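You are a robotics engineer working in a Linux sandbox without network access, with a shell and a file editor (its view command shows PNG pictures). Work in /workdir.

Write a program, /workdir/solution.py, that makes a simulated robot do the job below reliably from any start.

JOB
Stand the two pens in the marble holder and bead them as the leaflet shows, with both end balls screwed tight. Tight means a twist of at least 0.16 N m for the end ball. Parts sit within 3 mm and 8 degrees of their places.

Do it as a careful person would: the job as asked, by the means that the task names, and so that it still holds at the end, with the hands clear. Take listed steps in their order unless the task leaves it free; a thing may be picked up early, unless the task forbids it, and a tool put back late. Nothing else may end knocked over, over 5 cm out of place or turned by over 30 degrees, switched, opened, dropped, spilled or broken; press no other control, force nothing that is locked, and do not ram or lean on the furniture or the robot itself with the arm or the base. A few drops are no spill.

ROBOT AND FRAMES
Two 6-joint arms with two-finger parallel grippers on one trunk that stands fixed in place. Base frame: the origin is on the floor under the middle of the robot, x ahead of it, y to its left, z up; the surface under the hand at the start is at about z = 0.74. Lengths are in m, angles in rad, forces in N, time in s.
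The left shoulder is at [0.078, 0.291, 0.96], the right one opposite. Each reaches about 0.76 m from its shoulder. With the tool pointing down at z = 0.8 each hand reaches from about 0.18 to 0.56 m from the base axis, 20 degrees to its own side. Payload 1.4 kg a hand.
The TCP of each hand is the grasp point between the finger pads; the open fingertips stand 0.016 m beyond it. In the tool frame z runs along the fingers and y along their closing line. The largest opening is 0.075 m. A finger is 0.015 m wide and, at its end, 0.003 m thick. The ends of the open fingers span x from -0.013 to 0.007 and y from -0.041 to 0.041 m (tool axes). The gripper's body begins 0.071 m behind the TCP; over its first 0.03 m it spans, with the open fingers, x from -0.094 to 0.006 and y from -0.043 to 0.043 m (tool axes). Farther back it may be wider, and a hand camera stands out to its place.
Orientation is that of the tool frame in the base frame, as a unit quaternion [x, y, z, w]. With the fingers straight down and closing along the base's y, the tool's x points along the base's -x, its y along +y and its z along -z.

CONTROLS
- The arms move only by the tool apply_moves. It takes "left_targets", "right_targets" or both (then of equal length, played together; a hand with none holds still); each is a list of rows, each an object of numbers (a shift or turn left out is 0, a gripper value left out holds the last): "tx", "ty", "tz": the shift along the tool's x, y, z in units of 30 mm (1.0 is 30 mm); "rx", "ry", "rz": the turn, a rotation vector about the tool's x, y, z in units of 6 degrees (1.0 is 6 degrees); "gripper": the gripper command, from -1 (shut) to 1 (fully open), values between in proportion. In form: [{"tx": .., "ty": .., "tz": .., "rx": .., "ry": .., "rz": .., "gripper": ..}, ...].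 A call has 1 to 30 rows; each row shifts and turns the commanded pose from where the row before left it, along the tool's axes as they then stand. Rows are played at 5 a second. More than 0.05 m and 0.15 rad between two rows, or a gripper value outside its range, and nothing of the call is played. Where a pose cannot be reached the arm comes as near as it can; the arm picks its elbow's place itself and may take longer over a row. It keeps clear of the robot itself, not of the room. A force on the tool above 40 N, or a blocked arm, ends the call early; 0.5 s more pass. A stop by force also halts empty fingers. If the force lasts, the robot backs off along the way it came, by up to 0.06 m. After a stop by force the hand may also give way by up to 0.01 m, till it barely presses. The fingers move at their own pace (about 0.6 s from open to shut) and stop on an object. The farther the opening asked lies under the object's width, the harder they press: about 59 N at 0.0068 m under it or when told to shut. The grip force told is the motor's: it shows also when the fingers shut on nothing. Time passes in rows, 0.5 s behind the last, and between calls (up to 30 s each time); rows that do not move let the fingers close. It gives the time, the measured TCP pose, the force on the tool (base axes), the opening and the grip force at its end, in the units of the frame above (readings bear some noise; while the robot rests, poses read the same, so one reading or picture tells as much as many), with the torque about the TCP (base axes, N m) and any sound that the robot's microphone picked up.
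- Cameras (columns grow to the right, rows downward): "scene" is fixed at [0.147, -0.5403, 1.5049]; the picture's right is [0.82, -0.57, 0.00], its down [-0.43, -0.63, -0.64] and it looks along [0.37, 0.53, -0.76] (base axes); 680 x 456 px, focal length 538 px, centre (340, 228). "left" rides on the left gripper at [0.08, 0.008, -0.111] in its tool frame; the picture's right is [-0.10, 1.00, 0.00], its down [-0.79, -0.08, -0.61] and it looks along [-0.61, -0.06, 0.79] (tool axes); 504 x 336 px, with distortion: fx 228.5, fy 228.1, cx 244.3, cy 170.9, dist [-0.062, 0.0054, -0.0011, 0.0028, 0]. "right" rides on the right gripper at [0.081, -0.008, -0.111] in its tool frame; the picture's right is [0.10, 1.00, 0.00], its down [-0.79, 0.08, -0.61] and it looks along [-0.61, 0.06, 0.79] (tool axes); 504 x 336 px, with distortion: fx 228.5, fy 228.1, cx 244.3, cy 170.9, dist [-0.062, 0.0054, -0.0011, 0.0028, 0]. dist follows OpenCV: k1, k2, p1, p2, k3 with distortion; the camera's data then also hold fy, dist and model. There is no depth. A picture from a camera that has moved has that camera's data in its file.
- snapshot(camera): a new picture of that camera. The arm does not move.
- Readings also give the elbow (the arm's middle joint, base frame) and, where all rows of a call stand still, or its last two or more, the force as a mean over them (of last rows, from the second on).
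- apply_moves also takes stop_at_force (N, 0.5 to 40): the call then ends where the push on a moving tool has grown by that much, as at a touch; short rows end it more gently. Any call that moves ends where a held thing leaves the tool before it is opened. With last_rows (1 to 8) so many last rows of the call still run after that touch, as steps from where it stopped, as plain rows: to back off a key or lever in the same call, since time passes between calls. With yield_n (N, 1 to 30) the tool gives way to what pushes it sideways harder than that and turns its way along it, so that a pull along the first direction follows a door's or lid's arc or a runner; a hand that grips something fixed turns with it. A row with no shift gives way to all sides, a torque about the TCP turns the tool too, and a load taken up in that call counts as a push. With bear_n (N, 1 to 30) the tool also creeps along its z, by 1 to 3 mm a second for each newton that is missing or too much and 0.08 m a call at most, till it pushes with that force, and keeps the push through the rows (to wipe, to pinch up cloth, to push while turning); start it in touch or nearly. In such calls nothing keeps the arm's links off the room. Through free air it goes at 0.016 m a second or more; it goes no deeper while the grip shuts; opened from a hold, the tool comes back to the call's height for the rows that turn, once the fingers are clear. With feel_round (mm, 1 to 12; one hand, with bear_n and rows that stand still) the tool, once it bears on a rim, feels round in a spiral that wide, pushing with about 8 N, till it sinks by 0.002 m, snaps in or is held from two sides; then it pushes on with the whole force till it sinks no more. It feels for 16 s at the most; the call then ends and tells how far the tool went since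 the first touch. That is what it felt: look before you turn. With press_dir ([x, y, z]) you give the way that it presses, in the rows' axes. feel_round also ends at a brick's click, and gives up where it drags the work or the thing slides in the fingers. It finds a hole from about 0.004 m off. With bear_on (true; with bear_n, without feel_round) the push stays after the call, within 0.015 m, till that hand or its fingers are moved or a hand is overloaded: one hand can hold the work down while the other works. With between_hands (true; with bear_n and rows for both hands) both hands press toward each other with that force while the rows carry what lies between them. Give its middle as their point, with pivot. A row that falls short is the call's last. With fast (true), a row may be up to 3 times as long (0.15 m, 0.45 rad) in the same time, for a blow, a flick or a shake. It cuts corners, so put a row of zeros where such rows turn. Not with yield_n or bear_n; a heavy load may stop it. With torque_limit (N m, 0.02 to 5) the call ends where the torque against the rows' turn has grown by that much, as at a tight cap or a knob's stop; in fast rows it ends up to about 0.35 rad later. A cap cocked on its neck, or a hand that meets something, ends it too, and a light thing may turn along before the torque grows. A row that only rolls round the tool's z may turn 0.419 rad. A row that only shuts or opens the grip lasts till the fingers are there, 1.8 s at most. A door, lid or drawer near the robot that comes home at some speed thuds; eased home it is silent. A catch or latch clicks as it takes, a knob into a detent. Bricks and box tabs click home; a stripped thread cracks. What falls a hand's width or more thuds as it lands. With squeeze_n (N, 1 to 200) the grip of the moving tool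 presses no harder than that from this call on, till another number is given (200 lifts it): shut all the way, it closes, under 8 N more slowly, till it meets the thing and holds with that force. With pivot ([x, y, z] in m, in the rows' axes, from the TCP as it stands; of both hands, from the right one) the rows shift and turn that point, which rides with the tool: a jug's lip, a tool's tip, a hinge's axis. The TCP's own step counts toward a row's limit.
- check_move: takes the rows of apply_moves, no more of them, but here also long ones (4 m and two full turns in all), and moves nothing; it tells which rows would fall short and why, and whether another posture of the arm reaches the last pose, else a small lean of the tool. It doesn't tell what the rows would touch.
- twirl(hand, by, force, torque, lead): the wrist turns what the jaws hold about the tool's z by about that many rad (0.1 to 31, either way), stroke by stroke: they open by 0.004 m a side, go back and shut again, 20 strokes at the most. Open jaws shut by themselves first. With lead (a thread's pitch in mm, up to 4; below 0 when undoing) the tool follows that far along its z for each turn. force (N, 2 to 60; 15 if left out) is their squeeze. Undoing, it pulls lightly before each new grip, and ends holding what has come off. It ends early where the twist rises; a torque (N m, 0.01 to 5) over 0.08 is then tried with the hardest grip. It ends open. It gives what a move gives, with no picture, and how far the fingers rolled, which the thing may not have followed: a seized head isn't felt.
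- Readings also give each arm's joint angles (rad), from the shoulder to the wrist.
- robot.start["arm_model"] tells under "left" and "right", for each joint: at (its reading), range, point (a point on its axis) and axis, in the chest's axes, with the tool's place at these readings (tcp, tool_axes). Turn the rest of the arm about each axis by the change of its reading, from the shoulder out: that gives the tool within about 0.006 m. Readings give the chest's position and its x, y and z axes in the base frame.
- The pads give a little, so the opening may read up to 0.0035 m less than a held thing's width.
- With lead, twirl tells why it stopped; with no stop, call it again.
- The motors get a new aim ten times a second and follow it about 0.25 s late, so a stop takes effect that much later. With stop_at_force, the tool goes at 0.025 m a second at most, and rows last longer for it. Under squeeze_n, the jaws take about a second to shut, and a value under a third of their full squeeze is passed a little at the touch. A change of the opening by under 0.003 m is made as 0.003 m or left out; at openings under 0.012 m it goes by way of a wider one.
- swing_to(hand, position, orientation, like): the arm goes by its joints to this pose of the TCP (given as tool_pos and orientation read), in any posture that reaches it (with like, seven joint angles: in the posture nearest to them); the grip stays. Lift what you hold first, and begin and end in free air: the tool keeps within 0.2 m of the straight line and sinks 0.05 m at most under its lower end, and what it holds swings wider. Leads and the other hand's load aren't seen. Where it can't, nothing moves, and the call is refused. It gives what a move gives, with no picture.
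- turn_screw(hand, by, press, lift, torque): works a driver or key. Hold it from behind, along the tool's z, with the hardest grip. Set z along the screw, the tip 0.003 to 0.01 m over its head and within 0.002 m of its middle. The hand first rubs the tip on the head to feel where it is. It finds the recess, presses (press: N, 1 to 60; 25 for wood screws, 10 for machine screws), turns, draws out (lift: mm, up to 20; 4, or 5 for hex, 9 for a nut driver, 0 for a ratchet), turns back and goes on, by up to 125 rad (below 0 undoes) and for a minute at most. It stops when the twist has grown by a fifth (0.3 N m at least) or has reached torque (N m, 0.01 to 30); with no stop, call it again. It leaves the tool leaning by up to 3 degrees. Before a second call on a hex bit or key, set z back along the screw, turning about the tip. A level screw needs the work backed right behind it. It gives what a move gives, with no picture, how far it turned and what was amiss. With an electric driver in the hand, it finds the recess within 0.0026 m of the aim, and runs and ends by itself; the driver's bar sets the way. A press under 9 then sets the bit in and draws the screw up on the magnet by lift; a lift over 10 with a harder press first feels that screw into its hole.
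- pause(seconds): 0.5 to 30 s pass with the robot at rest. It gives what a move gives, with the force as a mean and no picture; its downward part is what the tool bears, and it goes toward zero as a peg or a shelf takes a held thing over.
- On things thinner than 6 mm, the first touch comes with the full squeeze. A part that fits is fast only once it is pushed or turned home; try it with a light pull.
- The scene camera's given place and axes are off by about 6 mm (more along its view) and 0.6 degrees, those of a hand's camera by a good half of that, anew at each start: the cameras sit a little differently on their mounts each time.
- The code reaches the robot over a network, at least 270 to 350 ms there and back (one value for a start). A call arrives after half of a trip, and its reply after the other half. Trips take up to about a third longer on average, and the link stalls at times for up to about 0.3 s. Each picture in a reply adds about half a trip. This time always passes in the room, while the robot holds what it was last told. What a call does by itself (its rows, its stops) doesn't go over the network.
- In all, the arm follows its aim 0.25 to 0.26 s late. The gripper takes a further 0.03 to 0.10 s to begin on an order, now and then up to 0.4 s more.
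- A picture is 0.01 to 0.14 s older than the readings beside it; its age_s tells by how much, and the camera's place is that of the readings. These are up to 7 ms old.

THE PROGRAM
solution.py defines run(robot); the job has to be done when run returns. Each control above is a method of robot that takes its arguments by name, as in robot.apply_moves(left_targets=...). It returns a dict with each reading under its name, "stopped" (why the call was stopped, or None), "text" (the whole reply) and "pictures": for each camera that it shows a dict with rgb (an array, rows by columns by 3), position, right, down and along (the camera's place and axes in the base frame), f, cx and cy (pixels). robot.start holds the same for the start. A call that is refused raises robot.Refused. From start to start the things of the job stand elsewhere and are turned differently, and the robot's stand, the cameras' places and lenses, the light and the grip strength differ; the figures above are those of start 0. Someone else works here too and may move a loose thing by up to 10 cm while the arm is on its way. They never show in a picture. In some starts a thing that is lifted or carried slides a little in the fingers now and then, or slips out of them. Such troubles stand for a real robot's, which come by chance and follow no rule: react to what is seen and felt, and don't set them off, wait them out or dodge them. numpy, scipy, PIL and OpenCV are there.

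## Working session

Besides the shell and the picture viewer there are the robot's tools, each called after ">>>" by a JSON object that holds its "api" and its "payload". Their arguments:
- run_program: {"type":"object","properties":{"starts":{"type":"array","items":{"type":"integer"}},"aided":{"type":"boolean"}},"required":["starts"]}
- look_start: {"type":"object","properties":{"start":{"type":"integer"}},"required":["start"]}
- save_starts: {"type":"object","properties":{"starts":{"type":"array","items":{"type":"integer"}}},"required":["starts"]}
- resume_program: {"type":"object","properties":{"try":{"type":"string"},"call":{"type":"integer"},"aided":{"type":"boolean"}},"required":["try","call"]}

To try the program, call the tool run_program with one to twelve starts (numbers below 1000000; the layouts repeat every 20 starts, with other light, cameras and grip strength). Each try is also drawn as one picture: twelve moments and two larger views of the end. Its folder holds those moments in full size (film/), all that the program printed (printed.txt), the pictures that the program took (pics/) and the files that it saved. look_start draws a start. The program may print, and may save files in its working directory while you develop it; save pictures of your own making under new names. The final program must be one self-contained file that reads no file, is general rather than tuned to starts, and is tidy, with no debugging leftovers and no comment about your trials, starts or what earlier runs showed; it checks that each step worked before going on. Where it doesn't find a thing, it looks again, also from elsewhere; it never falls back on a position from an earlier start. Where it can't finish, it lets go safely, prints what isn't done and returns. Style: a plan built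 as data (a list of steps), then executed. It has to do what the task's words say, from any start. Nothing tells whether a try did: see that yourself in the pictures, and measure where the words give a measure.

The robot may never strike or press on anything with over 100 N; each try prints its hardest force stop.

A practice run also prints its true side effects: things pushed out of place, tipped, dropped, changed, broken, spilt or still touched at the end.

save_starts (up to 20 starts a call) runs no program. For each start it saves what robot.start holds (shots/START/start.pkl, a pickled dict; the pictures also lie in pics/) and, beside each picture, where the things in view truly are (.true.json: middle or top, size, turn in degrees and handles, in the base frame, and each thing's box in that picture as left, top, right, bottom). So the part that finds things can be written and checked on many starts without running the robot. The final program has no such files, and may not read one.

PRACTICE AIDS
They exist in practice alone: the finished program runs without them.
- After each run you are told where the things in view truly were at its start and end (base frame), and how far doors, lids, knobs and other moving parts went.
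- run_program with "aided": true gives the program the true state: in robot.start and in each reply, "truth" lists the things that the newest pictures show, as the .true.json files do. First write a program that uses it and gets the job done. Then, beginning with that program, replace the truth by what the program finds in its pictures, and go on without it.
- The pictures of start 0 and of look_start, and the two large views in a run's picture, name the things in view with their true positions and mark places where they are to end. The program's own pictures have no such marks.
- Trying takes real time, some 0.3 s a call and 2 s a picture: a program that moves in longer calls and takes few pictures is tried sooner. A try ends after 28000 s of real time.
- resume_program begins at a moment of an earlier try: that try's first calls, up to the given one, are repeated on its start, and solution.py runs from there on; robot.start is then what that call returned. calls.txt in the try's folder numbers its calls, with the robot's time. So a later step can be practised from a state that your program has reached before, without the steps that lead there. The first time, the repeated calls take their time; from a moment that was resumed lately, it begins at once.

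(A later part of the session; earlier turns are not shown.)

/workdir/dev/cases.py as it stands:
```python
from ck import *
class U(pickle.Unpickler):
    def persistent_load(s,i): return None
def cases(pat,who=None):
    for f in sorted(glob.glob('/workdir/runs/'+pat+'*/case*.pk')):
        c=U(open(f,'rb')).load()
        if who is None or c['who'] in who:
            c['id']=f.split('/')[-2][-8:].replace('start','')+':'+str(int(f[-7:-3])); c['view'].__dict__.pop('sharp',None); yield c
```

```bash
cd /workdir/runs/058_start259; awk '/STEP thread purple teal/,/CHECKPOINT 13/' notes.txt | cut -c1-110 | grep -v "stopped\|bead teal" | head -120
```

```text
339 592 STEP thread purple teal round 0
348 616 examined teal round [0.681 0.135 0.749] [-0.833 0.409 0.374] -0.109 4
348 616 fetch None 0.665
360 635 picked teal round left [0.7 0 11.4] 16
374 668 examined teal round [0.36 0.021 0.748] [0 0 1] 0.143 2
374 668 fetch 0.093 None
387 691 picked teal round right [0.5 -0 10.8] 16
387 691 watched 0.188 0 49.8 4
390 702 rod right -2.22 0.483 [nan]
391 702 rod left 0.096 0.497 [1]
396 707 rod right -2.05 0.488 [1]
396 707 hand [0.195 0.079 0.14] 1.1 [-0.604 -0.71 0.303]
396 707 rod left 0.0432 0.509 [1]
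396 707 line up [1.6 -2 -1.1]
399 709 rod right -1.7 0.484 [1]
399 709 hand [0.354 0.167 0.528] 1.11 [-0.574 -0.681 0.426]
399 709 rod left -0.139 0.509 [1]
399 709 line up [-0.799 -0.69 0.769]
401 712 before [-0.2 -0.1 -5.7] [0.646 0.764 -0]
402 713 lowered 28.7 [0.1 -0.5 -0.5] [-0.2 -0.3 -7.3]
403 715 again 0.334 [3.8 1.9 0.4] [-0.1 0.1 -35.7]
404 715 rod right -1.44 0.5 [1]
404 715 through right 0.187
405 715 hand [0.373 0.112 0.141] 1.05 [-0.474 -0.56 0.008]
405 715 rod left -1.32 0.535 [1]
405 715 through left -1.4
408 718 rod right 0.504 0.492 [1]
408 718 through right -3.06
413 723 rod right -0.456 0.471 [1]
413 723 hand [0.317 0.166 0.669] 1.11 [-0.531 -0.63 0.274]
413 723 rod left -1.7 0.517 [1]
413 723 line up [-1.2 -0.3 0.7]
417 728 before [0.1 -0.1 -4.6] [0.646 0.764 -0]
418 729 lowered 31.5 [8 1.9 1.1] [0.3 -0 -4.5]
419 731 again 1.27 [1.1 -0.4 0.8] [-0.3 -0.1 -34.7]
420 731 rod right -2.39 0.475 [1]
420 731 through right -2.21
421 731 hand [0.35 0.067 0.528] 1.1 [-0.42 -0.5 -0.098]
421 731 rod left -3.07 0.53 [1]
421 731 through left -1.25
425 736 rod right 0.917 0.458 [1]
425 736 through right -3.5
431 741 rod right 2.01 0.449 [1]
431 741 hand [0.326 0.139 0.352] 1.11 [-0.599 -0.714 0.304]
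431 741 rod left -2.64 0.534 [1]
431 741 line up [-2.4 1.4 0.9]
434 744 rod right 3.63 0.46 [1]
434 744 hand [0.177 0.133 0.73] 1.1 [-0.708 -0.841 -0.288]
434 744 rod left -2.68 0.537 [1]
434 744 line up [-0.9 1.8 -1.6]
437 746 rod right 3.35 0.484 [1]
437 746 hand [0.324 0.122 0.206] 1.1 [-1 -1.2 0.1]
437 746 rod left -2.63 0.541 [1]
437 746 line up [1.5 0.2 0.4]
443 753 before [0.9 1.7 -7] [0.646 0.764 -0]
444 755 lowered 27.9 [-3.3 -0.6 -0.7] [7 5.1 -8.1]
446 758 again -0.911 [-2.7 0.6 -0.2] [0.7 2.7 -36.9]
447 758 rod right -1.63 0.531 [0.867]
447 758 through right -5.84
448 758 hand [0.34 0.061 0.51] 1.07 [-0.389 -0.46 0.05]
448 758 rod left -5.18 0.549 [1]
448 758 through left -4.95
453 763 rod right 2.4 0.479 [0.769]
453 763 hand [0.142 0.012 -0.345] 1.11 [-1 -1.2 0.1]
453 763 rod left -4.67 0.534 [1]
453 763 line up [-0.7 -2.6 -0.7]
456 766 rod right 0.492 0.48 [0.933]
456 766 hand [0.192 0.09 0.35] 1.1 [-0.343 -0.402 0.097]
456 766 rod left -4.8 0.534 [1]
456 766 line up [-0.3 -2.7 1.7]
459 768 rod right 0.461 0.464 [1]
459 768 hand [0.128 0.071 0.356] 1.11 [-0.55 -0.647 0.198]
459 768 rod left -4.73 0.529 [1]
459 768 line up [0.3 1.1 0.5]
465 776 before [-1.7 -1.7 -5.4] [0.646 0.764 -0]
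466 777 lowered 29.2 [-4.8 -1.3 -0.1] [4.8 2.2 -6.8]
467 779 again 0.392 [2.7 1.5 1.2] [0.4 -0.6 -35.6]
468 779 rod right -2.96 0.484 [0.933]
468 779 through right -2.89
469 779 hand [0.146 0.01 0.391] 1.11 [-0.514 -0.609 0.174]
469 779 rod left -5.29 0.537 [1]
469 779 through left -0.788
476 787 rod right 1.32 0.492 [1]
476 787 through right -3.1
486 797 rod right 2.16 0.464 [0.667]
486 797 hand [0.1 0.2 1.4] 1.12 [-0.153 -0.181 -0.172]
486 797 rod left -5.64 0.528 [1]
486 797 line up [-1.8 0.5 -1.6]
490 800 rod right 3.07 0.454 [1]
490 800 hand [0.2 0.2 1.9] 1.1 [-0.6 -0.708 0.316]
490 800 rod left -5.72 0.526 [1]
490 800 line up [-0.4 1.9 0.6]
493 802 rod right 4.13 0.481 [0.867]
493 802 hand [0.465 0.162 0.21] 1.1 [-0.624 -0.739 0.196]
493 802 rod left -6.08 0.532 [1]
493 802 line up [-0.4 1.2 -0.1]
499 810 before [-1.1 0.5 -5.7] [0.646 0.764 -0]
500 812 lowered 28.2 [-4.2 -1.7 0.1] [7.7 5.8 -7.8]
501 814 again 26.7 [-2.4 -0.9 0.8] [11.8 9.1 -9.3]
505 817 rod right 1.75 0.469 [1]
505 817 hand [-0.197 -0.073 -0.139] 1.12 [-0.601 -0.704 0.406]
505 817 rod left -1.94 0.51 [1]
505 817 line up [4.8 1.7 0.7]
509 820 rod right 1.92 0.452 [1]
509 820 hand [0.122 0.077 0.349] 1.1 [-0.669 -0.792 0.344]
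509 820 rod left -2.12 0.504 [1]
509 820 line up [-1.2 -0 -0.5]
514 827 before [1.1 -0.9 -5.6] [0.646 0.764 -0]
517 832 lowered 4.96 [-4.7 -0.9 -0.4] [4.1 1.5 -31]
518 832 rod right -2.88 0.468 [1]
518 832 through right -2.63
519 832 hand [0.143 0.014 0.731] 1.09 [-0.638 -0.764 -0.086]
519 832 rod left 1.1 0.526 [1]
519 832 through left -1.27
521 834 rod right 1.63 0.444 [1]
521 834 through right -2.92
528 841 rod right 2.57 0.391 [1]
528 841 hand [0.115 0.099 0.523] 1.1 [-0.494 -0.581 0.46]
528 841 rod left -2.85 0.463 [1]
528 841 line up [-1 -0.3 -0.2]
```

```bash
cd /workdir/runs/058_start246; sed -n 1274,1286p calls.txt | cut -c1-220; ls case127* case128*; cd /workdir/dev; cat pics.py
```

```text
1274 2166.1 s apply_moves
1275 2170.7 s apply_moves
1276 2171.1 s check_move
1277 2171.6 s check_move
1278 2172.0 s check_move
1279 2172.3 s check_move
1280 2174.1 s apply_moves
1281 2174.4 s snapshot
1282 2176.3 s apply_moves
1283 2176.7 s snapshot
1284 2179.1 s apply_moves
1285 2179.4 s snapshot
1286 2181.2 s pause
case1281.pk
case1283.pk
case1285.pk
"pics.py out cols scale run:call[,call..] ...: montage of logged snapshots, turned upright"
import sys,cv2; from mont import mont; from devlog import records
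import numpy as np,glob,os
ims=[];lab=[]
for a in sys.argv[4:]:
    run,calls=a.split(':'); run=os.path.basename(glob.glob('/workdir/runs/'+run+'*')[0]); calls=[int(c) for c in calls.split(',')]
    first=int(open(f'/workdir/runs/{run}/notes.txt').readline().split()[0])
    for i,(n,k,r) in enumerate(records(run)):
        if i+first in calls and n=='snapshot': ims.append(np.ascontiguousarray(r['pictures'][k['camera']]['rgb'][::-1,::-1,::-1])); lab.append(f"{run} {i+first} {k['camera']}")
mont(ims,int(sys.argv[2]),'/workdir/tmp/'+sys.argv[1],float(sys.argv[3]),lab)ls: cannot access 'case127*': No such file or directory
```

```bash
cd /workdir/dev; python3 t111.py 058_start259 404,408,420,425,447,468,476,521 36 2>&1 | tail -3; python3 pics.py b.png 3 1 058_start246:1258,1260,1262,1281,1283,1285
```

```text
(no output)
```

View /workdir/tmp/a.png

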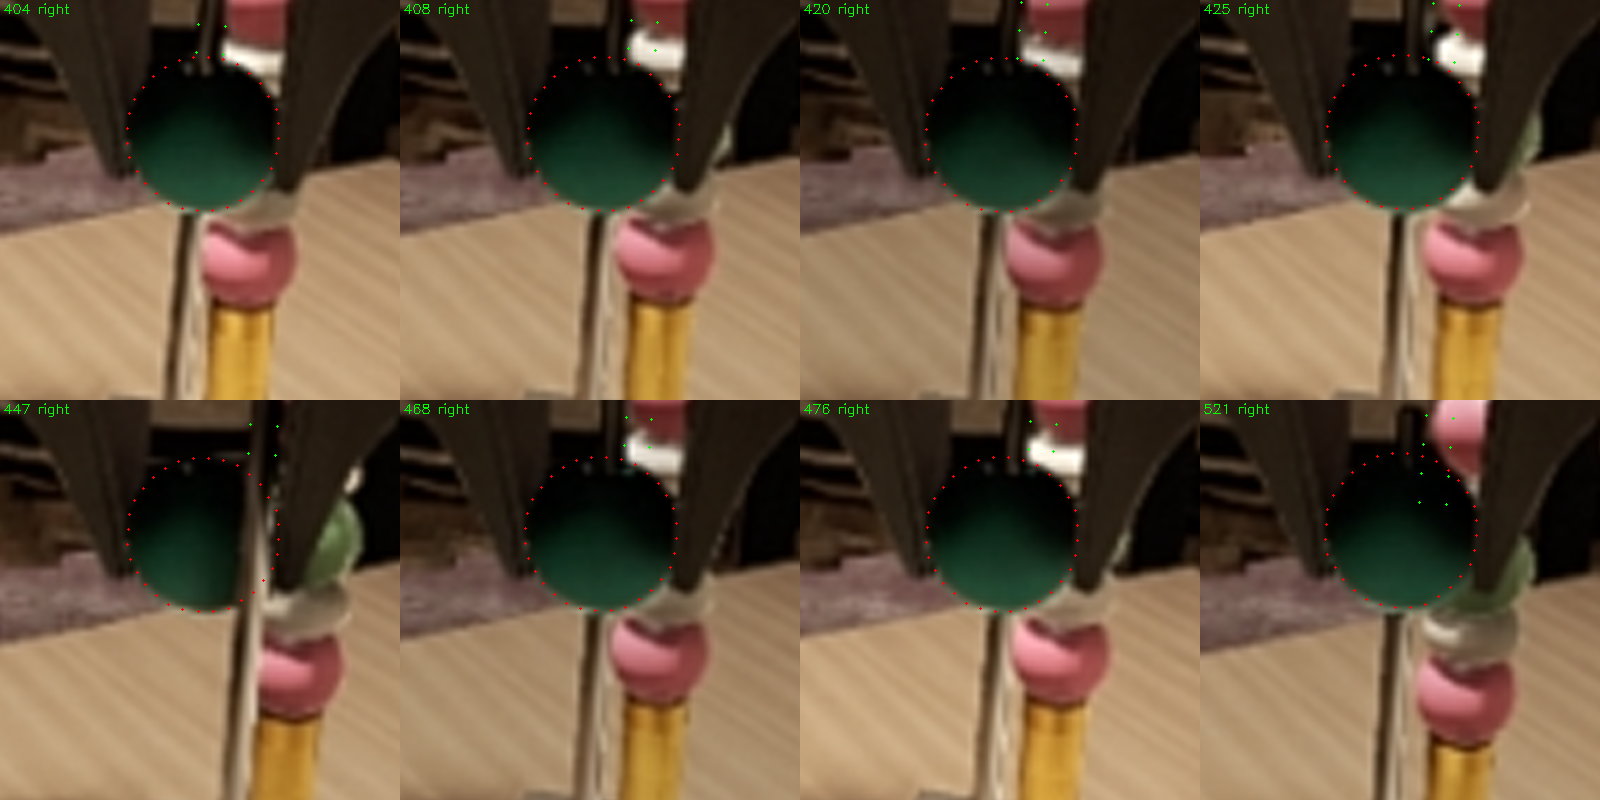

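View /workdir/tmp/b.png

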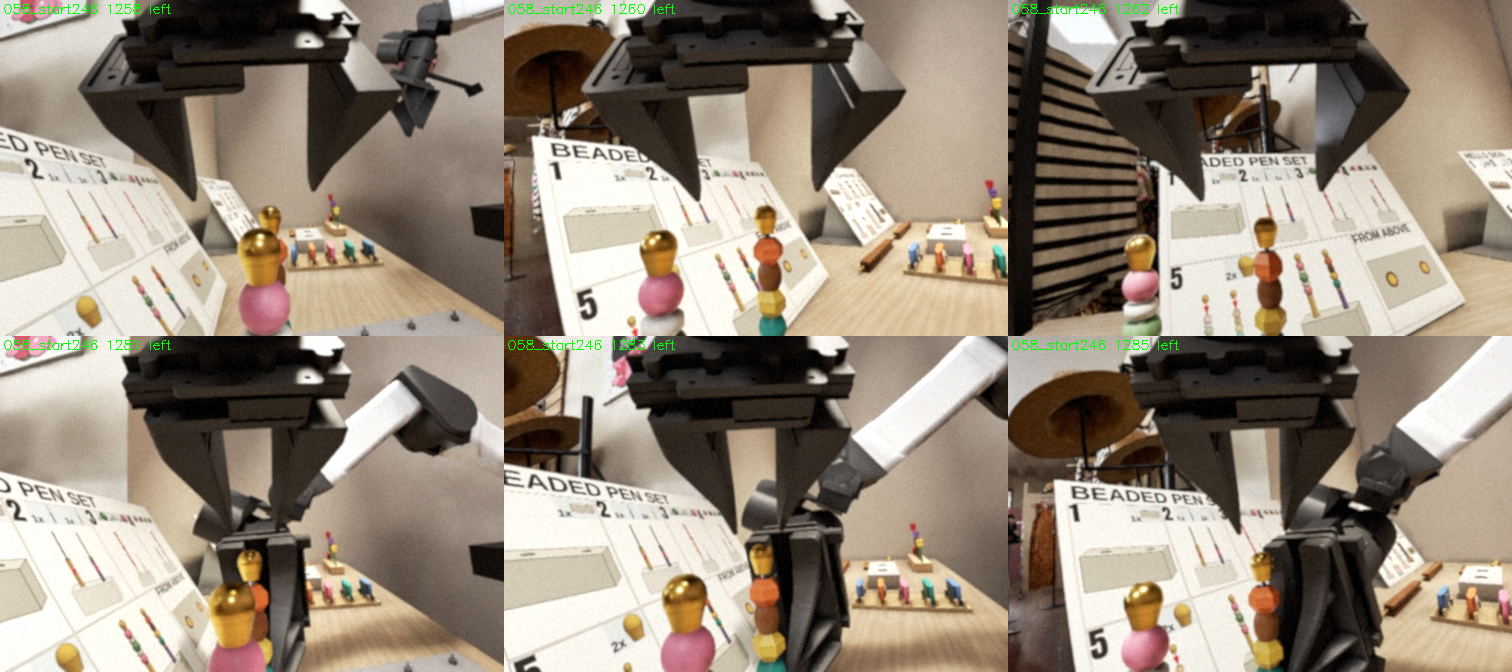

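```bash
cd /workdir/src; sed -n 485,533p p4_scene.py; sed -n 583,664p p4_scene.py; grep -n "def shows" -A22 p2a_view.py; grep -n "def fingers_hide" -A14 *.py; grep -n "fit_bead(" *.py
```

```text
        bead.mark.sightings.append((view, view.ray_to(found), 0.4))
        return True


def sideways(view, point):
    """The level direction across the line of sight."""
    return unit(np.cross(UP, point - view.eye))


def fit_lean(view, pen, along, screens, reach, lean=0.04):
    """How far across the line of sight a point of a nearly upright pen truly lies, and the fit."""
    stations, side, count = pen.stations(), sideways(view, pen.middle), int(reach / 0.0006)
    points, normals = pen_outline(stations, pen.middle, pen.axis, view.eye)
    levers = np.tile([np.ones_like(stations[0]), stations[0] - along], 2)
    change, fit = fit_outline([view], lambda changes, _: (points + (changes @ levers)[..., None] * side, normals),
                              np.zeros(2), [0.0006, lean / count], screens, count, True)
    return change[0], fit


def fit_held_pen(view, name, spot, axis, hinge):
    """The axis of a pen that may have turned between the pads about the gripped spot, and the fit."""
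    stations, side = Pen(name, spot, axis).stations(), np.cross(hinge, axis)
    barrel = np.linspace(CONE_END, COLLAR - 0.008, 20)[:, None]

    def score(changes):
        axes = turn(changes[:, :1] * hinge) @ axis
        middles = spot + changes[:, 1:] * side - PEN_GRIP * axes
        points, normals = pen_outline(stations, middles, axes, view.eye)
        tones = pick_pixels(view.sharp, view.project(middles[:, None] + barrel * axes[:, None]))
        return (edge_score(view, points, normals, 1.5, view.shows(points), True)
                + 0.3 * likeness(tones[..., :2], *np.array(PEN_TONES[name])[:, :2]).mean(-1))

    options = np.stack(grid(degrees_from(-60, 60, 0.6), np.arange(-0.004, 0.0045, 0.001)), -1)
    start = options[np.argmax(np.concatenate([score(part) for part in np.array_split(options, 8)]))]
    change, fit = climb(score, start, [0.005, 0.0005], 1)
    return turn(change[0] * hinge) @ axis, fit


def fingers_hide(arm, eye, points):
    """Whether one of an arm's fingers is between the eye and points that lie between its pads."""
    tcp, axes = arm.pose()
    eye, points = (eye - tcp) @ axes, (points - tcp) @ axes
    hidden = np.zeros(len(points), bool)
    for plane in np.sign(eye[1]) * (arm.width / 2 + np.array([0.0, 0.004])) if abs(eye[1]) > 0.02 else ():
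        x, _, z = (points + ((plane - points[:, 1]) / (eye[1] - points[:, 1]))[:, None] * (eye - points)).T
        hidden |= (z < 0.0165) & (x < 0.007) & (x > -0.008 - 0.65 * (0.016 - z))
    return hidden




def fit_gripped_bead(view, hand, kind, middle, axis):
    """Where a bead lies between the other hand's fingers, in a view that has been fitted to these."""
    tcp, axes = hand.pose()
    pixel, sight = PIXEL * norm(view.eye - middle), unit(((middle - tcp) @ axes - hand.mount()[0]) * [1, 0, 1])
    ways = np.array([sight, np.cross(sight, [0, 1, 0])]) @ axes.T
    edges, outward = finger_outline(view, hand)
    finger = np.median(pick_pixels(view.sharp, view.project(edges - 2.5 * pixel * outward)), 0)
    outline, normals = solid_outline(kind.profile, axis, unit(view.eye - middle))

    def score(changes):
        points = middle + (changes @ ways)[:, None] + outline
        seen = ~fingers_hide(hand, view.eye, points.reshape(-1, 3)).reshape(len(changes), -1)
        inner, outer = (pick_pixels(view.sharp, view.project(points + way * pixel * normals)) for way in (-1.1, 1.1))
        step = norm(inner - outer)
        no_finger = np.clip(((inner - finger)[..., 2] + norm((inner - finger)[..., :2])) / 0.3 - 0.5, 0, 1)
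        return (seen * (no_finger * step / (step + 0.2) - 0.3)).mean(-1) - changes**2 @ [1500, 10000]

    return middle + climb(score, [0, 0], [0.0007, 0.0005], 2, 8)[0] @ ways


def hole_score(view, middles, axes, kind):
    """How much darker than all round it the mouth of a bead's hole is, for many poses."""
    facing = dot(axes, unit(view.eye - middles))
    outward = axes * np.sign(facing)[..., None]
    first = unit(np.cross(outward, [0.3, 0.5, 0.01]))
    ring = circle(8)[:, :2] @ np.stack([first, np.cross(outward, first)], -2)
    mouths = (middles + (kind.foot - 0.0004) * outward)[..., None, :]
    around, inside = (pick_pixels(view.sharp, view.project(points))[..., 2] for points in (
        mouths + 0.0042 * ring - 0.0008 * outward[..., None, :], mouths + 0.0008 * ring))
    contrast = np.sort(around, -1)[..., 1:4].mean(-1) - inside.mean(-1)
    return np.maximum(contrast / (np.abs(contrast) + 0.1), -0.3) * np.clip(np.abs(facing) / 0.25 - 0.5, 0, 1)


def has_tint(view, points, tone):
    """Which of these points have the tint of a tone, in whatever light or shade they lie."""
    tones, shades = pick_pixels(view.sharp, view.project(points)), view.shades(tone)
    tint = np.stack([np.interp(tones[..., 2], shades[:, 2], shades[:, k]) for k in (0, 1)], -1)
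    tints = np.array([tint, (tint + tone[:2]) / 2])
    along = np.clip(dot(tones[..., :2], tints) / dot(tints, tints), 0.6, 1.5)[..., None] * tints
    return (norm(tones[..., :2] - along) < 0.1 + 0.15 * norm(along)).any(0)


def tint_share(view, points, kind):
    return has_tint(view, points, kind.tone).sum() / max(len(points), 1)


def pen_tints(view, pen, screens, reach=0.006):
    """For a standing pen's barrel and each of its beads: the share of it that has the right tint.

    The pen is shifted to where that fits best. Parts that are hidden get NaN.
    """
    side, toward = sideways(view, pen.middle), unit(view.eye - pen.middle)
    up = unit(np.cross(toward, side)) * np.sign(np.cross(toward, side)[2])
    front = unit(toward * [1, 1, 0])
    parts = [(-0.008, 0.012, BARREL_RADIUS, PEN_TONES[pen.name][0])]
    parts += [(seat, 0.35 * KINDS[name].foot, KINDS[name].width / 2, KINDS[name].tone)
              for name, seat in zip(pen.beads, pen.seats())]
    across, along = (values[:, None] for values in grid(np.linspace(-0.5, 0.5, 5), np.linspace(-1, 1, 3)))
    shifts = np.stack(grid(np.arange(-reach, reach + 1e-4, 0.001), np.arange(-0.004, 0.0041, 0.001)), -1) @ [side, up]
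    shares = np.full((len(parts), len(shifts)), np.nan)
    for share, (middle, half, radius, tone) in zip(shares, parts):
        points = pen.at(middle + half * along) + radius * (across * side + 0.9 * front)
        seen = view.shows(points, screens)
        if seen.mean() > 0.5:
            share[:] = has_tint(view, points[seen] + shifts[:, None], tone).mean(-1)
    return shares[:, np.argmax(np.nansum(shares, 0) - 10 * norm(shifts))]


def bead_lead(view, pen, screens):
    """How much more clearly a picture shows the outline of a standing pen's newest bead than the bare rod."""
    seat, side = pen.seats()[-1], sideways(view, pen.middle)
    middle = pen.at(seat) + fit_lean(view, pen, seat, screens, 0.009)[0] * side
    along, normals = np.tile(np.linspace(-0.001, 0.003, 5), 2)[:, None], np.repeat([side, -side], 5, 0)
    rod = middle + along * UP + ROD_RADIUS * normals + np.linspace(-0.001, 0.001, 5)[:, None, None] * side
    outline = solid_outline(KINDS[pen.beads[-1]].profile, UP, unit(view.eye - middle))
    return measure(view, middle, outline, 0.002)[1] - edge_score(view, rod, normals, paired=True).max()


def note(*words):
    pass
104:    def shows(self, points, screens=()):
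105-        """Which points are in the picture and hidden neither by an arm nor by one of the boxes."""
106-        seen = np.array(pick_pixels(self.clear_area, self.project(points)) > 0)
107-        for box in screens:
108-            seen[seen.copy()] = ~box.hides(self.eye, points[seen])
109-        return seen
110-
111-    def tones(self, blur):
112-        """The picture in tones, counted from that of the table."""
113-        return cv2.GaussianBlur(self.tone_of(self.rgb), (0, 0), blur)
114-
115-    def tone_of(self, colours):
116-        return np.log(colours + BLACK_LEVEL) @ TO_TONE.T - self.arm.table_tone
117-
118-    def shades(self, tone):
119-        """The tones that a thing of this tone takes on, from deep shade to glaring light."""
120-        colour = np.maximum(np.exp(np.linalg.solve(TO_TONE, tone + self.arm.table_tone)) - BLACK_LEVEL, 1)
121-        return self.tone_of(SHADE_PIVOT * (colour / SHADE_PIVOT)**SHADE_POWERS)
122-
123-    @cached_property
124-    def sharp(self):
125-        return self.tones(0.6)
126-
p4_scene.py:523:def fingers_hide(arm, eye, points):
p4_scene.py-524-    """Whether one of an arm's fingers is between the eye and points that lie between its pads."""
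p4_scene.py-525-    tcp, axes = arm.pose()
p4_scene.py-526-    eye, points = (eye - tcp) @ axes, (points - tcp) @ axes
p4_scene.py-527-    hidden = np.zeros(len(points), bool)
p4_scene.py-528-    for plane in np.sign(eye[1]) * (arm.width / 2 + np.array([0.0, 0.004])) if abs(eye[1]) > 0.02 else ():
p4_scene.py-529-        x, _, z = (points + ((plane - points[:, 1]) / (eye[1] - points[:, 1]))[:, None] * (eye - points)).T
p4_scene.py-530-        hidden |= (z < 0.0165) & (x < 0.007) & (x > -0.008 - 0.65 * (0.016 - z))
p4_scene.py-531-    return hidden
p4_scene.py-532-
p4_scene.py-533-
p4_scene.py-534-def fit_bead(view, name, middle, axis, search, hand=None):
p4_scene.py-535-    """Where across the line of sight a bead near this place lies, or None. A hand may be holding it."""
p4_scene.py-536-    points, normals = solid_outline(KINDS[name].profile, axis, unit(view.eye - middle))
p4_scene.py-537-    seen = ~fingers_hide(hand, view.eye, middle + points) if hand else view.shows(middle + points)
p4_scene.py:534:def fit_bead(view, name, middle, axis, search, hand=None):
p7_hands.py:304:            middle = fit_bead(view, self.held.name, *pose, 0.004, arm)
p7_hands.py:395:        found = fit_bead(view, ball.name, ball.middle, UP, 0.006)
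```

```bash
cd /workdir/src; cat p5_plan.py
```

```text
# ----------------------------------------------------------------------------------------------
# Choosing poses
# ----------------------------------------------------------------------------------------------

HEADINGS, PITCHES = degrees_from(-180, 170, 10), degrees_from(-35, 50, 5)
ROD_IN_SIGHT = np.radians(-11)  # at a lower pitch, a held bead hides the rod from the hand's camera

# Poses of the left hand (x, y, z, then heading, pitch and roll in degrees); the right one mirrors them.
PARKED = (0.27, 0.40, 1.05, 10, 30, 0)
SURVEY = [(0.39, 0.29, 0.95, 5, 22, 0), (0.39, 0.32, 0.94, -70, 20, -5), (0.42, 0.08, 0.93, -105, 0, 15),
          (0.38, -0.04, 0.93, -45, 10, 0), (0.38, -0.02, 0.95, 0, 25, -5), (0.21, -0.07, 0.92, 10, 5, 5),
          (0.23, 0.13, 0.98, 10, 25, -5), (0.35, 0.12, 0.92, 55, -10, -20), (0.28, 0.07, 0.92, 5, 35, -20),
          (0.30, 0.28, 0.92, -45, -10, 25)]
UNKNOWN_TABLE = Box(np.array([0.5, 0.0, TABLE]), (0.35, 0.6, 0.12))

HOVER, NEAR, GAP = 0.06, 0.022, 0.008
PEN_GRIP, PEN_OPENING, PEN_PITCHES = 0.033, 0.024, degrees_from(65, 85, 10)
PEN_HANG = PEN_GRIP - PEN_TIP
NOMINAL_SPOT = np.array([0.0, 0.0, 0.011])
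BALL_SPOT, BALL_OPENING = np.array([-0.001, 0.0, 0.009]), 0.027
BARREL_SPOT, BARREL_OPENING, HOLD_PITCHES = np.array([-0.001, 0.0, 0.0115]), 0.026, degrees_from(66, 74, 4)
LONGEST_STROKE, SHORTEST_STROKE = np.radians(130), np.radians(35)
HAND_MARGINS = [(0.007, 0.0), (0.004, 0.5), (0.001, 2.0)]  # room between the two hands, and what it costs
HANDY, HOLDER_SHIFT, HOPELESS = np.array([0.34, 0.0, TABLE]), 0.03, 20


def posture(arm, x, y, z, heading, pitch, roll):
    axes = attitude(*np.radians([-arm.side * heading, pitch, -arm.side * roll]))
    return arm.joints_for(np.array([x, -arm.side * y, z]), axes)[0]


def rises(*heights):
    return np.array(heights)[:, None, None] * UP


def lift_from(place):
    """Shifts of a tool from where it grips a lying thing up to where it hovers."""
    return np.array([0, 0.005, NEAR, HOVER])[:, None, None] * way_up(place)


def approach(axes, length):
    """Shifts of a tool from where it grips back along its fingers."""
    return -np.array([0, 0.002, length / 2, length])[:, None, None] * axes[..., 2]


def bead_spot(pitch, height, shift):
    """Where in the tool frame to hold a bead whose middle is that high above the fingers' floor."""
    x = -0.001 + 0.003 * np.sin(pitch) + shift
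    corner = np.where(pitch > 0, 0.006, -0.007)
    depth = (height - 0.0018 - (corner - x) * np.sin(pitch)) / np.cos(pitch)
    return np.stack([x, 0 * x, 0.016 - np.minimum(depth, 0.007)], -1)


def barrel_grip(pitch):
    """Where along a standing pen to hold it, so that the fingers stay under the lowest bead."""
    return -0.017 + 0.043 * (pitch - HOLD_PITCHES[0])


def bead_opening(name):
    return KINDS[name].width + 0.009


def upright_attitudes(axes, axis):
    """The tool attitudes in which a thing, gripped with these axes, has its axis upright."""
    lean = np.cross(axis, UP)
    righted = turn(unit(lean) * np.arctan2(norm(lean), axis[2])) @ axes
    return turn(HEADINGS[:, None] * UP) @ righted


def pen_rating(axes, ways):
    """A held pen is best watched along the closing line of the fingers, and a little from above."""
    return 3 * dot(ways, np.cross(axes[:, 1], UP))**2 + 3 * (ways[:, 2] - 0.45)**2


def crossing_rating(earlier, _axes, ways):
    """A second look at it is best taken at right angles to an earlier one, and has to show the holder's top."""
    return 5 * dot(unit(ways * [1, 1, 0]), unit(earlier * [1, 1, 0]))**2 + 25 * np.minimum(ways[:, 2] - 0.4, 0)**2


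def bead_rating(axes, ways):
    """A held bead is best watched from the side and a little from the front, past the finger."""
    ahead = np.cross(axes[:, 1], UP)
    azimuth = np.arccos(np.clip(dot(unit(ways * [1, 1, 0]), ahead), -1, 1))
    return 2 * np.minimum((azimuth - 0.95)**2, 0.15 + (azimuth - 1.9)**2) + 3 * (ways[:, 2] - 0.15)**2


def longest_run(flags):
    """The first index and the length of the longest unbroken run of true flags."""
    edges = np.flatnonzero(np.diff(np.r_[0, flags, 0])).reshape(-1, 2)
    return max(((first, last - first) for first, last in edges), key=lambda run: run[1], default=(0, 0))


@dataclass
class Grasp:
    """How an arm takes a thing: the tool's axes, the gripped spot in the tool frame, the opening."""
    arm: Arm
    axes: np.ndarray
    spot: np.ndarray
    opening: float
    cost: float

    def tool_at(self, point):
        """Where the TCP is when the gripped spot is at this point."""
        return point - self.axes @ self.spot


@dataclass
class Transfer:
    """How a thing is picked up, and how and where it is set down again."""
    pick: Grasp
    put: Grasp
    place: np.ndarray
    cost: float


@dataclass
class Screwing:
    """One hand's hold on a pen's barrel, and the stroke of the other one on the end ball."""
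    hold: Grasp
    turner: Arm
    pitch: float
    headings: np.ndarray
    cost: float


@dataclass
class HolderShift:
    """A grasp, whose spot is the holder's middle, and the pose to which the holder is to be drawn."""
    grasp: Grasp
    pose: np.ndarray
    cost: float


def cheapest(options):
    """The option that costs least, or None if none can be done."""
    return min((option for option in options if option and np.isfinite(option.cost)),
               key=lambda option: option.cost, default=None)


def tilt_of(kind, rise):
    """How far from upright a bead is whose axis has this upward part."""
    return np.arccos(np.clip(np.abs(rise) if kind.mirrored else rise, -1, 1))


def righting_costs(kind, tilt, grasps):
    """For each heading of a tilted bead's axis, give or take a little: the cost of standing it upright."""
    held = (np.sin(tilt) * level(HEADINGS) + np.cos(tilt) * UP) @ np.array([grasp.axes for grasp in grasps])
    left = tilt_of(kind, held @ attitude(0, PITCHES[1:-1])[:, 2].T).min(-1)
    costs = np.minimum((8 * left + np.array([[grasp.cost] for grasp in grasps])).min(0), 4)
    return np.mean([np.roll(costs, step) for step in range(-2, 3)], 0)


def best_transfer(bead, picks, puts, place, later):
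    """The pick and the put, out of these, that leave a bead upright, or else at rest and easy to right."""
    kind = bead.kind
    rest = np.arccos(bead.axis[2]) if kind.mirrored else kind.tilts[0]
    held = np.array([bead.axis @ grasp.axes for grasp in picks])
    axes = np.einsum("pij,gj->gpi", np.array([grasp.axes for grasp in puts]), held)
    tilt, heading = tilt_of(kind, axes[..., 2]), heading_of(axes * np.sign(axes[..., 2:])**kind.mirrored)
    again = np.interp(heading, HEADINGS, righting_costs(kind, rest, puts), period=2 * np.pi)
    cost = np.where(tilt < 0.22, 8 * tilt, 10 + 2 * again + 16 * np.abs(tilt - rest) + 8 * held[:, 1:2]**2)
    cost += np.add.outer([grasp.cost for grasp in picks], [grasp.cost for grasp in puts]) + later
    cost[np.not_equal.outer([grasp.arm.side for grasp in picks], [grasp.arm.side for grasp in puts])] = np.inf
    i, k = np.unravel_index(np.argmin(cost), cost.shape)
    return Transfer(picks[i], puts[k], place, cost[i, k])


class Planner:
    """Tries out many poses of a hand and picks those with most room to limits and obstacles."""

    def __init__(self, motion, scene):
        self.motion, self.scene, self.arms = motion, scene, motion.arms
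        self.begin_anew()

    def begin_anew(self):
        """Forget the postures that led to trouble, and the leeway given where nothing was in reach."""
        self.shunned, self.leeway = {arm: [] for arm in self.arms}, 0.0

    def learn_from(self, trouble):
        """Shun the present postures, above all if one was out of reach. Give leeway if none was found."""
        for arm in self.arms:
            self.shunned[arm].append((arm.q, 3.0 if isinstance(trouble, FallsShort) else 0.6))
        self.leeway += 0.0015 * isinstance(trouble, NoRoom)

    def aversion(self, arm, q):
        """The extra cost of postures like those in which something has just gone wrong."""
        return sum(penalty * np.exp(-(norm(q - bad) / 0.4)**2) for bad, penalty in self.shunned[arm])

    def costs(self, arm, points, axes, shifts, opening, obstacles):
        """For each tool pose a cost, infinite if it can't be taken at all of the shifts.

        The first shift may nearly touch; room at the second is rewarded. The other arm is parked.
        """
        q, slack = arm.joints_for(points + shifts, axes)
        slack, other = slack.min(0), self.motion.other(arm)
        cost = np.full(len(axes), np.inf)
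        free = np.flatnonzero(slack > 0.06)
        for part in np.array_split(free, len(free) // 60 + 1) if len(free) else ():
            room = arm.clearance(q[:, part], opening, obstacles)
            own = arm.self_clearance(q[:, part], opening, other, posture(other, *PARKED)).min(0)
            lack = np.maximum(np.maximum(0.0005 - room.min(0), 0.002 - own), 0)
            cost[part] = np.where(lack > self.leeway, np.inf,
                                  2 * np.maximum(0.35 - slack[part], 0) + 3000 * np.maximum(0.015 - own, 0)**2
                                  + 150 * np.maximum(0.006 - room[1], 0) + 400 * lack)
        return cost + self.aversion(arm, q[0])

    def table_grasps(self, arm, bead, place):
        """Grasps for a bead at a place, each with the index of its pitch."""
        heading, index, shift = grid(HEADINGS + heading_of(bead.axis), range(len(PITCHES)), [0, -0.0035, 0.0025])
        pitch = PITCHES[index]
        axes, opening = attitude(heading, pitch), bead_opening(bead.name)
        floor = self.scene.floor_at(place)
        spots = bead_spot(pitch, place[2] - (BOARD_TOP if floor == PEG_SHOULDER else floor), shift)
        cost = np.where(spots[:, 2] < 0.0148, 0, np.inf)
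        for tried in (shift == 0, shift != 0):
            tried &= np.isfinite(cost)
            cost[tried] = self.costs(arm, place - dot(axes, spots[:, None])[tried], axes[tried],
                                     lift_from(place), opening + 0.001, self.scene.obstacles(bead))
            if np.isfinite(cost[tried]).sum() > 60:
                cost[shift != 0] = np.inf
        eyes = place + NEAR * way_up(place) + dot(axes, (arm.mount()[0] - spots)[:, None])
        cost += 0.5 * np.any([box.hides(place, eyes) for box in self.scene.screens()], 0)
        cost += 100 * np.maximum(spots[:, 2] - 0.012, 0) + 0.4 * (pitch - 0.3)**2 + 200 * np.abs(shift)
        return [(Grasp(arm, axes[i], spots[i], opening, cost[i]), index[i]) for i in np.flatnonzero(np.isfinite(cost))]

    def picks(self, bead):
        return [grasp for arm in self.arms for grasp, _ in self.table_grasps(arm, bead, bead.middle)]

    def picking_cost(self, bead):
        return min((grasp.cost for grasp in self.picks(bead)), default=np.inf)

    def threading_costs(self, arm, pen, name, axes, spot=NOMINAL_SPOT):
        """The costs of tool attitudes for lowering a bead onto a standing pen."""
        top = pen.at(ROD_END) + KINDS[name].foot * UP
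        depth = pen.lowering(name)
        eyes = top + GAP * UP + axes @ (arm.mount()[0] - spot)
        hidden = np.any([box.hides(pen.at(along), eyes) for box in self.scene.screens(pen) for along in (0, 0.05)], 0)
        return 0.5 * hidden + self.costs(arm, top - axes @ spot, axes, rises(-depth, 0.002 - depth, 0.0, 0.03),
                                         bead_opening(name), self.scene.obstacles(pen))

    def threading_pitches(self, pen, name):
        """For each arm and pitch, the cost of threading; less where there is a choice of headings."""
        costs = {}
        for arm in self.arms:
            cost = self.threading_costs(arm, pen, name, attitude(*grid(HEADINGS, PITCHES)))
            cost = np.sort(cost.reshape(len(HEADINGS), -1), 0)
            costs[arm] = np.where(PITCHES > ROD_IN_SIGHT, cost[0] + 0.1 * np.minimum(cost[1:8], 1).sum(0), np.inf)
        return costs

    def bead_grasp(self, bead, place, threading):
        """A grasp of an upright bead with which it can be threaded, given the costs of that."""
        return cheapest(replace(grasp, cost=grasp.cost + later[index])
                        for arm, later in threading.items() if np.isfinite(later).any()
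                        for grasp, index in self.table_grasps(arm, bead, place))

    def free_places(self, near, room, but):
        """Places on the bare table with room round them, handiest first."""
        points = area_grid(TABLE, np.array([[0.26, -0.3], [0.5, 0.3]]), 0.02).reshape(-1, 3)
        gap = np.min([box.distance(points + 0.008 * UP) for box in self.scene.obstacles(but)], 0)
        cost = norm((points - HANDY) * [2, 1, 1]) + 0.3 * norm(points - near) - 3 * np.minimum(gap, 0.06)
        free = self.scene.on_table(points, 0.06) & (gap > room)
        return points[free][np.argsort(cost[free])]

    def transfer(self, bead, threading):
        """How to move a bead so that it is easier to thread. The cost includes that of threading it.

        If it can't be stood upright in one go, it is laid so that this can be done next.
        """
        picks, upright, best = self.picks(bead), replace(bead, axis=UP), None
        with self.scene.without(bead):
            for spot in self.free_places(bead.middle, 0.025, None)[:48:4] if picks else ():
                place = spot + (bead.kind.foot + 0.001) * UP
                there = [option for arm in self.arms for option in self.table_grasps(arm, upright, place)]
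                if there:
                    later = min(grasp.cost + threading[grasp.arm][index] for grasp, index in there)
                    best = cheapest([best, best_transfer(bead, picks, [grasp for grasp, _ in there], place, later)])
                if best and best.cost < 3:
                    break
        return best

    def pen_grasps(self, arm, pen):
        """Grasps of a lying pen's rod, with which it stands upright at one of the pens' pitches."""
        spin, pitch, depth = grid(HEADINGS, PEN_PITCHES, [0.011, 0.007, 0.003])
        axes = frame_along(pen.axis) @ attitude(spin, pitch)
        spots = np.stack([-0.001 + 0 * depth, 0 * depth, 0.016 - depth], -1)
        cost = self.costs(arm, pen.at(PEN_GRIP) - dot(axes, spots[:, None]), axes,
                          lift_from(pen.at(PEN_GRIP)), PEN_OPENING, self.scene.obstacles(pen))
        cost += 60 * (0.011 - depth) + np.abs(axes[:, 2, 1]) + np.abs(pitch - PEN_PITCHES[1])
        return [(Grasp(arm, axes[i], spots[i], PEN_OPENING, cost[i]), pitch[i])
                for i in np.flatnonzero(np.isfinite(cost))]

    def insertion_costs(self, arm, hole, axes, spot=NOMINAL_SPOT):
        """The costs of tool attitudes for standing a pen in a hole and drawing the hand back."""
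        grip = self.scene.hole(hole) + (STANDING + PEN_GRIP - HOLDER_TOP) * UP
        shifts = np.concatenate([approach(axes, 0.03), np.broadcast_to(rises(0.075), (1, len(axes), 3))])
        return self.costs(arm, grip - axes @ spot, axes, shifts, PEN_OPENING, self.scene.obstacles())

    def pen_grasp(self, pen, hole):
        options = []
        for arm in self.arms:
            later = self.insertion_costs(arm, hole, attitude(*grid(HEADINGS, PEN_PITCHES)))
            later = dict(zip(PEN_PITCHES, later.reshape(len(HEADINGS), -1).min(0)))
            options += [replace(grasp, cost=grasp.cost + later[pitch]) for grasp, pitch in self.pen_grasps(arm, pen)]
        return cheapest(options)

    def carrying_grasps(self, pen, obstacles):
        """Grasps from above at various places along a lying pen. Their spot is still the one on the rod."""
        side, pitch, along = grid([0, np.pi], degrees_from(-30, 45, 15), [-0.055, -0.04, -0.02, 0.0, PEN_GRIP])
        axes = attitude(heading_of(pen.axis) + side, pitch)
        spots = bead_spot(pitch, BARREL_RADIUS, 0) + (PEN_GRIP - along)[:, None] * (pen.axis @ axes)
        points, extra = pen.at(PEN_GRIP) - dot(axes, spots[:, None]), 10 * np.abs(along + 0.02) + 0.4 * pitch**2
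        return [Grasp(arm, *grasp, PEN_OPENING, cost) for arm in self.arms for *grasp, cost in zip(
            axes, spots, extra + self.costs(arm, points, axes, lift_from(pen.middle), PEN_OPENING, obstacles))]

    def free_lanes(self, pen):
        """The pen as it would lie at free places on the table, handiest first."""
        obstacles, line = self.scene.obstacles(pen), np.linspace(PEN_TIP, ROD_END, 17)[:, None]
        for place, way in product(self.free_places(pen.middle, 0.015, pen), HEADINGS[::3]):
            laid = Pen(pen.name, place + (BARREL_RADIUS + 0.0005) * UP, level(way))
            if all(box.distance(laid.at(line)).min() > 0.014 for box in obstacles + [ROBOT_STAND]):
                yield laid

    def pen_transfer(self, pen, hole):
        """How to lay a pen down elsewhere, so that it can be stood in a hole from there."""
        obstacles, best = self.scene.obstacles(pen), None
        picks = self.carrying_grasps(pen, obstacles)
        with self.scene.without(pen):
            for laid in islice(self.free_lanes(pen), 80) if cheapest(picks) else ():
                option = cheapest(Transfer(pick, put, laid.at(PEN_GRIP), pick.cost + put.cost)
                                  for pick, put in zip(picks, self.carrying_grasps(laid, obstacles)))
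                later = option and self.pen_grasp(laid, hole)
                best = cheapest([best, later and replace(option, cost=option.cost + later.cost)])
                if best and best.cost < 2 * cheapest(picks).cost + 1.2:
                    break
        return best

    def screwing(self, pen):
        """The hold on a standing pen's barrel that leaves the other hand the longest stroke."""
        options, obstacles = [], self.scene.obstacles(pen)
        headings, pitches = degrees_from(-180, 175, 5), degrees_from(0, 60, 10)
        turning, (heading, slope) = attitude(*grid(headings, pitches)), grid(HEADINGS, HOLD_PITCHES)
        holding, along = attitude(heading, slope), barrel_grip(slope)
        ball, barrel = pen.at(BALL_LOOSE) - turning @ BALL_SPOT, pen.at(along[:, None]) - holding @ BARREL_SPOT
        for arm in self.arms:
            other = self.motion.other(arm)
            holds = self.costs(other, barrel, holding, approach(holding, 0.045), BARREL_OPENING, obstacles)
            holds += 3 * (HOLD_PITCHES.max() - slope)
            turns = self.costs(arm, ball, turning, rises(-0.004, -0.002, 0.03), BALL_OPENING, obstacles)
            able = np.flatnonzero(turns < 0.9)
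            q = arm.joints_for(ball[able], turning[able])[0]
            for i in np.argsort(holds)[:min(30, np.isfinite(holds).sum()) if len(able) else 0]:
                room = np.zeros(len(turning))
                room[able] = arm.self_clearance(q, BALL_OPENING, other, other.joints_for(barrel[i], holding[i])[0],
                                                2 * BARREL_RADIUS)
                hold = Grasp(other, holding[i], BARREL_SPOT, BARREL_OPENING, holds[i])
                for (k, pitch), (margin, risk) in product(enumerate(pitches), HAND_MARGINS):
                    first, count = longest_run(room[k::len(pitches)] > margin)
                    spare = max(count - 1 - int(LONGEST_STROKE / np.radians(5)), 0)
                    run = slice(first + spare // 2, first + count - (spare + 1) // 2)
                    if count and np.ptp(headings[run]) > SHORTEST_STROKE:
                        cost = (hold.cost + risk + 0.5 * pitch + 3 / np.ptp(headings[run]) - 0.02 * spare
                                + turns[k::len(pitches)][run].mean())
                        options.append(Screwing(hold, arm, pitch, headings[run][::-1], cost))
        return cheapest(options)

    def hardship(self, pose):
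        """How hard it will be, with the holder at this pose, to take the beads near it and screw the balls on."""
        near = [bead for bead in self.scene.needed_beads() if self.scene.holder.distance(bead.middle) < 0.09]
        with self.scene.holder_at(pose):
            costs = [self.picking_cost(bead) for bead in near]
        with self.scene.holder_at(pose, finished=True):
            costs += [plan.cost / 2 if plan else np.inf for plan in map(self.screwing, self.scene.pens.values())]
        return np.minimum(costs, HOPELESS).sum()

    def holder_shift(self):
        """A grasp across the holder and a pose close by at which the hands get at the pens better."""
        scene, now = self.scene, self.scene.holder_pose()
        obstacles = scene.obstacles(scene.holder, *(pen for pen in scene.pens.values() if pen.hole))
        side, pitch, along = grid([0, np.pi], degrees_from(-20, 70, 10), [0, -0.025, 0.025, -0.05, 0.05])
        axes = attitude(now[2] + side, pitch)
        spots = 0.01 * UP + along[:, None] * level(now[2])
        foot = np.stack(grid(np.linspace(-1, 1, 14), np.linspace(-1, 1, 7), [0]), -1) * HOLDER_HALF
        options = []
        for way, spin in zip(*grid(degrees_from(-60, 60, 30), degrees_from(-12, 12, 12))):
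            shift = HOLDER_SHIFT * level(heading_of(HANDY - scene.holder.middle) + way)
            pose = now + np.r_[shift[:2], spin]
            swept = np.vstack([(now + share * (pose - now)) * [1, 1, 0] + [0, 0, TABLE + 0.008]
                               + foot @ turn((now[2] + share * spin) * UP).T for share in (0.5, 1)])
            if min(box.distance(swept).min() for box in obstacles) < 0.006 or not scene.on_table(swept, 0).all():
                continue
            later, change = self.hardship(pose), turn(spin * UP)
            for arm in self.arms:
                cost = later + 10 * np.abs(along) + 0.4 * (pitch - 0.3)**2 + sum(
                    self.costs(arm, scene.holder.middle + moved + spots @ skew.T, skew @ axes,
                               lift_from(scene.holder.middle), FULLY_OPEN, scene.obstacles(scene.holder)) / 2
                    for moved, skew in ((0, np.eye(3)), (shift, change)))
                i = np.argmin(cost)
                options.append(HolderShift(Grasp(arm, axes[i], -spots[i] @ axes[i], FULLY_OPEN, 0), pose, cost[i]))
        return cheapest(options)

    def viewpoints(self, arm, target, distances, pitches, ups, sides):
        """Free postures whose camera shows a target that far above the picture's middle, and their eyes."""
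        heading, pitch, distance, up, side = grid(degrees_from(-150, 150, 15), np.radians(pitches), distances,
                                                  np.radians(ups), np.radians(sides))
        wanted = (up > 0.1) | (np.abs(side) < 0.2)
        axes, rays = attitude(heading, pitch)[wanted], unit(np.c_[np.tan(side), -np.tan(up), 1 + 0 * up])[wanted]
        point, lens = arm.mount()
        eyes = target - dot(axes, (rays @ lens.T)[:, None]) * distance[wanted, None]
        q, slack = arm.joints_for(eyes - axes @ point, axes)
        free = np.flatnonzero(slack > 0.12)
        obstacles = self.scene.obstacles() + self.scene.keep_out
        free = free[arm.clearance(q[free], FULLY_OPEN, obstacles) > 0.018] if len(free) else free
        return q[free], eyes[free]

    def outlooks(self, target, distance, elevation, earlier, screens):
        """Arms and postures for a look down at a target from a side not yet tried, best first."""
        options = []
        for arm in self.arms:
            q, eyes = self.viewpoints(arm, target, distance * np.array([1, 1.25, 1.6, 2.1]),
                                      [-25, -10, 5, 20, 35, 50], [10, 24], [-22, 0, 22])
            ways = unit(eyes - target)
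            cost = (2 * np.log(norm(eyes - target) / distance) + 2 * (np.arcsin(ways[:, 2]) - elevation)**2
                    + 0.1 * norm(q - arm.q) + sum(2 * np.exp(-norm(ways - way) / 0.5) for way in earlier)
                    + 2 * bool(len(arm.load)))
            for box in screens:
                cost += 10 * box.hides(target + 0.004 * UP, eyes)
            other = self.motion.other(arm)
            best = np.argsort(cost)[:40]
            best = best[arm.self_clearance(q[best], FULLY_OPEN, other, posture(other, *PARKED)) > 0.01]
            options += [(cost[i], arm, q[i]) for i in best[:3]]
        return [option[1:] for option in sorted(options, key=lambda option: option[0])]

    def watched(self, grasp, attitudes, costs, place, target, rating):
        """The best attitude for holding a thing at a place, and some postures for watching the target.

        rating(axes, ways) tells how badly a hand in that attitude is seen from those directions.
        """
        arm, other = grasp.arm, self.motion.other(grasp.arm)
        q, eyes = self.viewpoints(other, target, [0.18, 0.2, 0.23, 0.27, 0.32], range(0, 81, 10), [3, 12], [-5, 5])
        ways = unit(eyes - target)
        in_line = np.abs(unit(ways * [1, 1, 0]) @ self.scene.holder.axes[:, 0]) > 0.93
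        plain = 8 * (norm(eyes - target) - 0.18) + in_line + self.aversion(other, q) + sum(
            3 * box.hides(target, eyes) for box in self.scene.screens() if box.distance(target) > 0.02)
        options = []
        for i in np.argsort(costs)[:np.isfinite(costs).sum()]:
            working = place - attitudes[i] @ grasp.spot + rises(-0.035, -0.012, 0.01, 0.03)[:, 0]
            working = arm.joints_for(working, attitudes[i])[0]
            cost = costs[i] + plain + rating(attitudes[i], ways)
            middles, radii = arm.balls(arm.true_chain(working.mean(0)), arm.width)
            for middle, radius in zip(middles[radii > 0.0105], radii[radii > 0.0105]):
                cost += 5 * Box(middle, (0, 0, 0), radius=0.8 * radius).hides(target, eyes)
            options.append((costs[i] + 9, i, []))
            order = np.argsort(cost)[:np.count_nonzero(cost < min(options)[0] + 0.3)]
            for part in np.array_split(order, len(order) // 60 + 1) if len(order) else ():
                free = part[np.min([other.self_clearance(q[part], FULLY_OPEN, arm, at) for at in working], 0) > 0.01]
                if len(free):
                    options.append((cost[free[0]], i, free[:4]))
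                    break
        if not options:
            raise NoRoom(f"the {arm.name} hand cannot get there the way it holds the part")
        _, best, posts = min(options)
        note("watched", _, costs[best], np.degrees(heading_of(attitudes[best][:, 1])) - 90, len(posts))
        return attitudes[best], q[posts]
```

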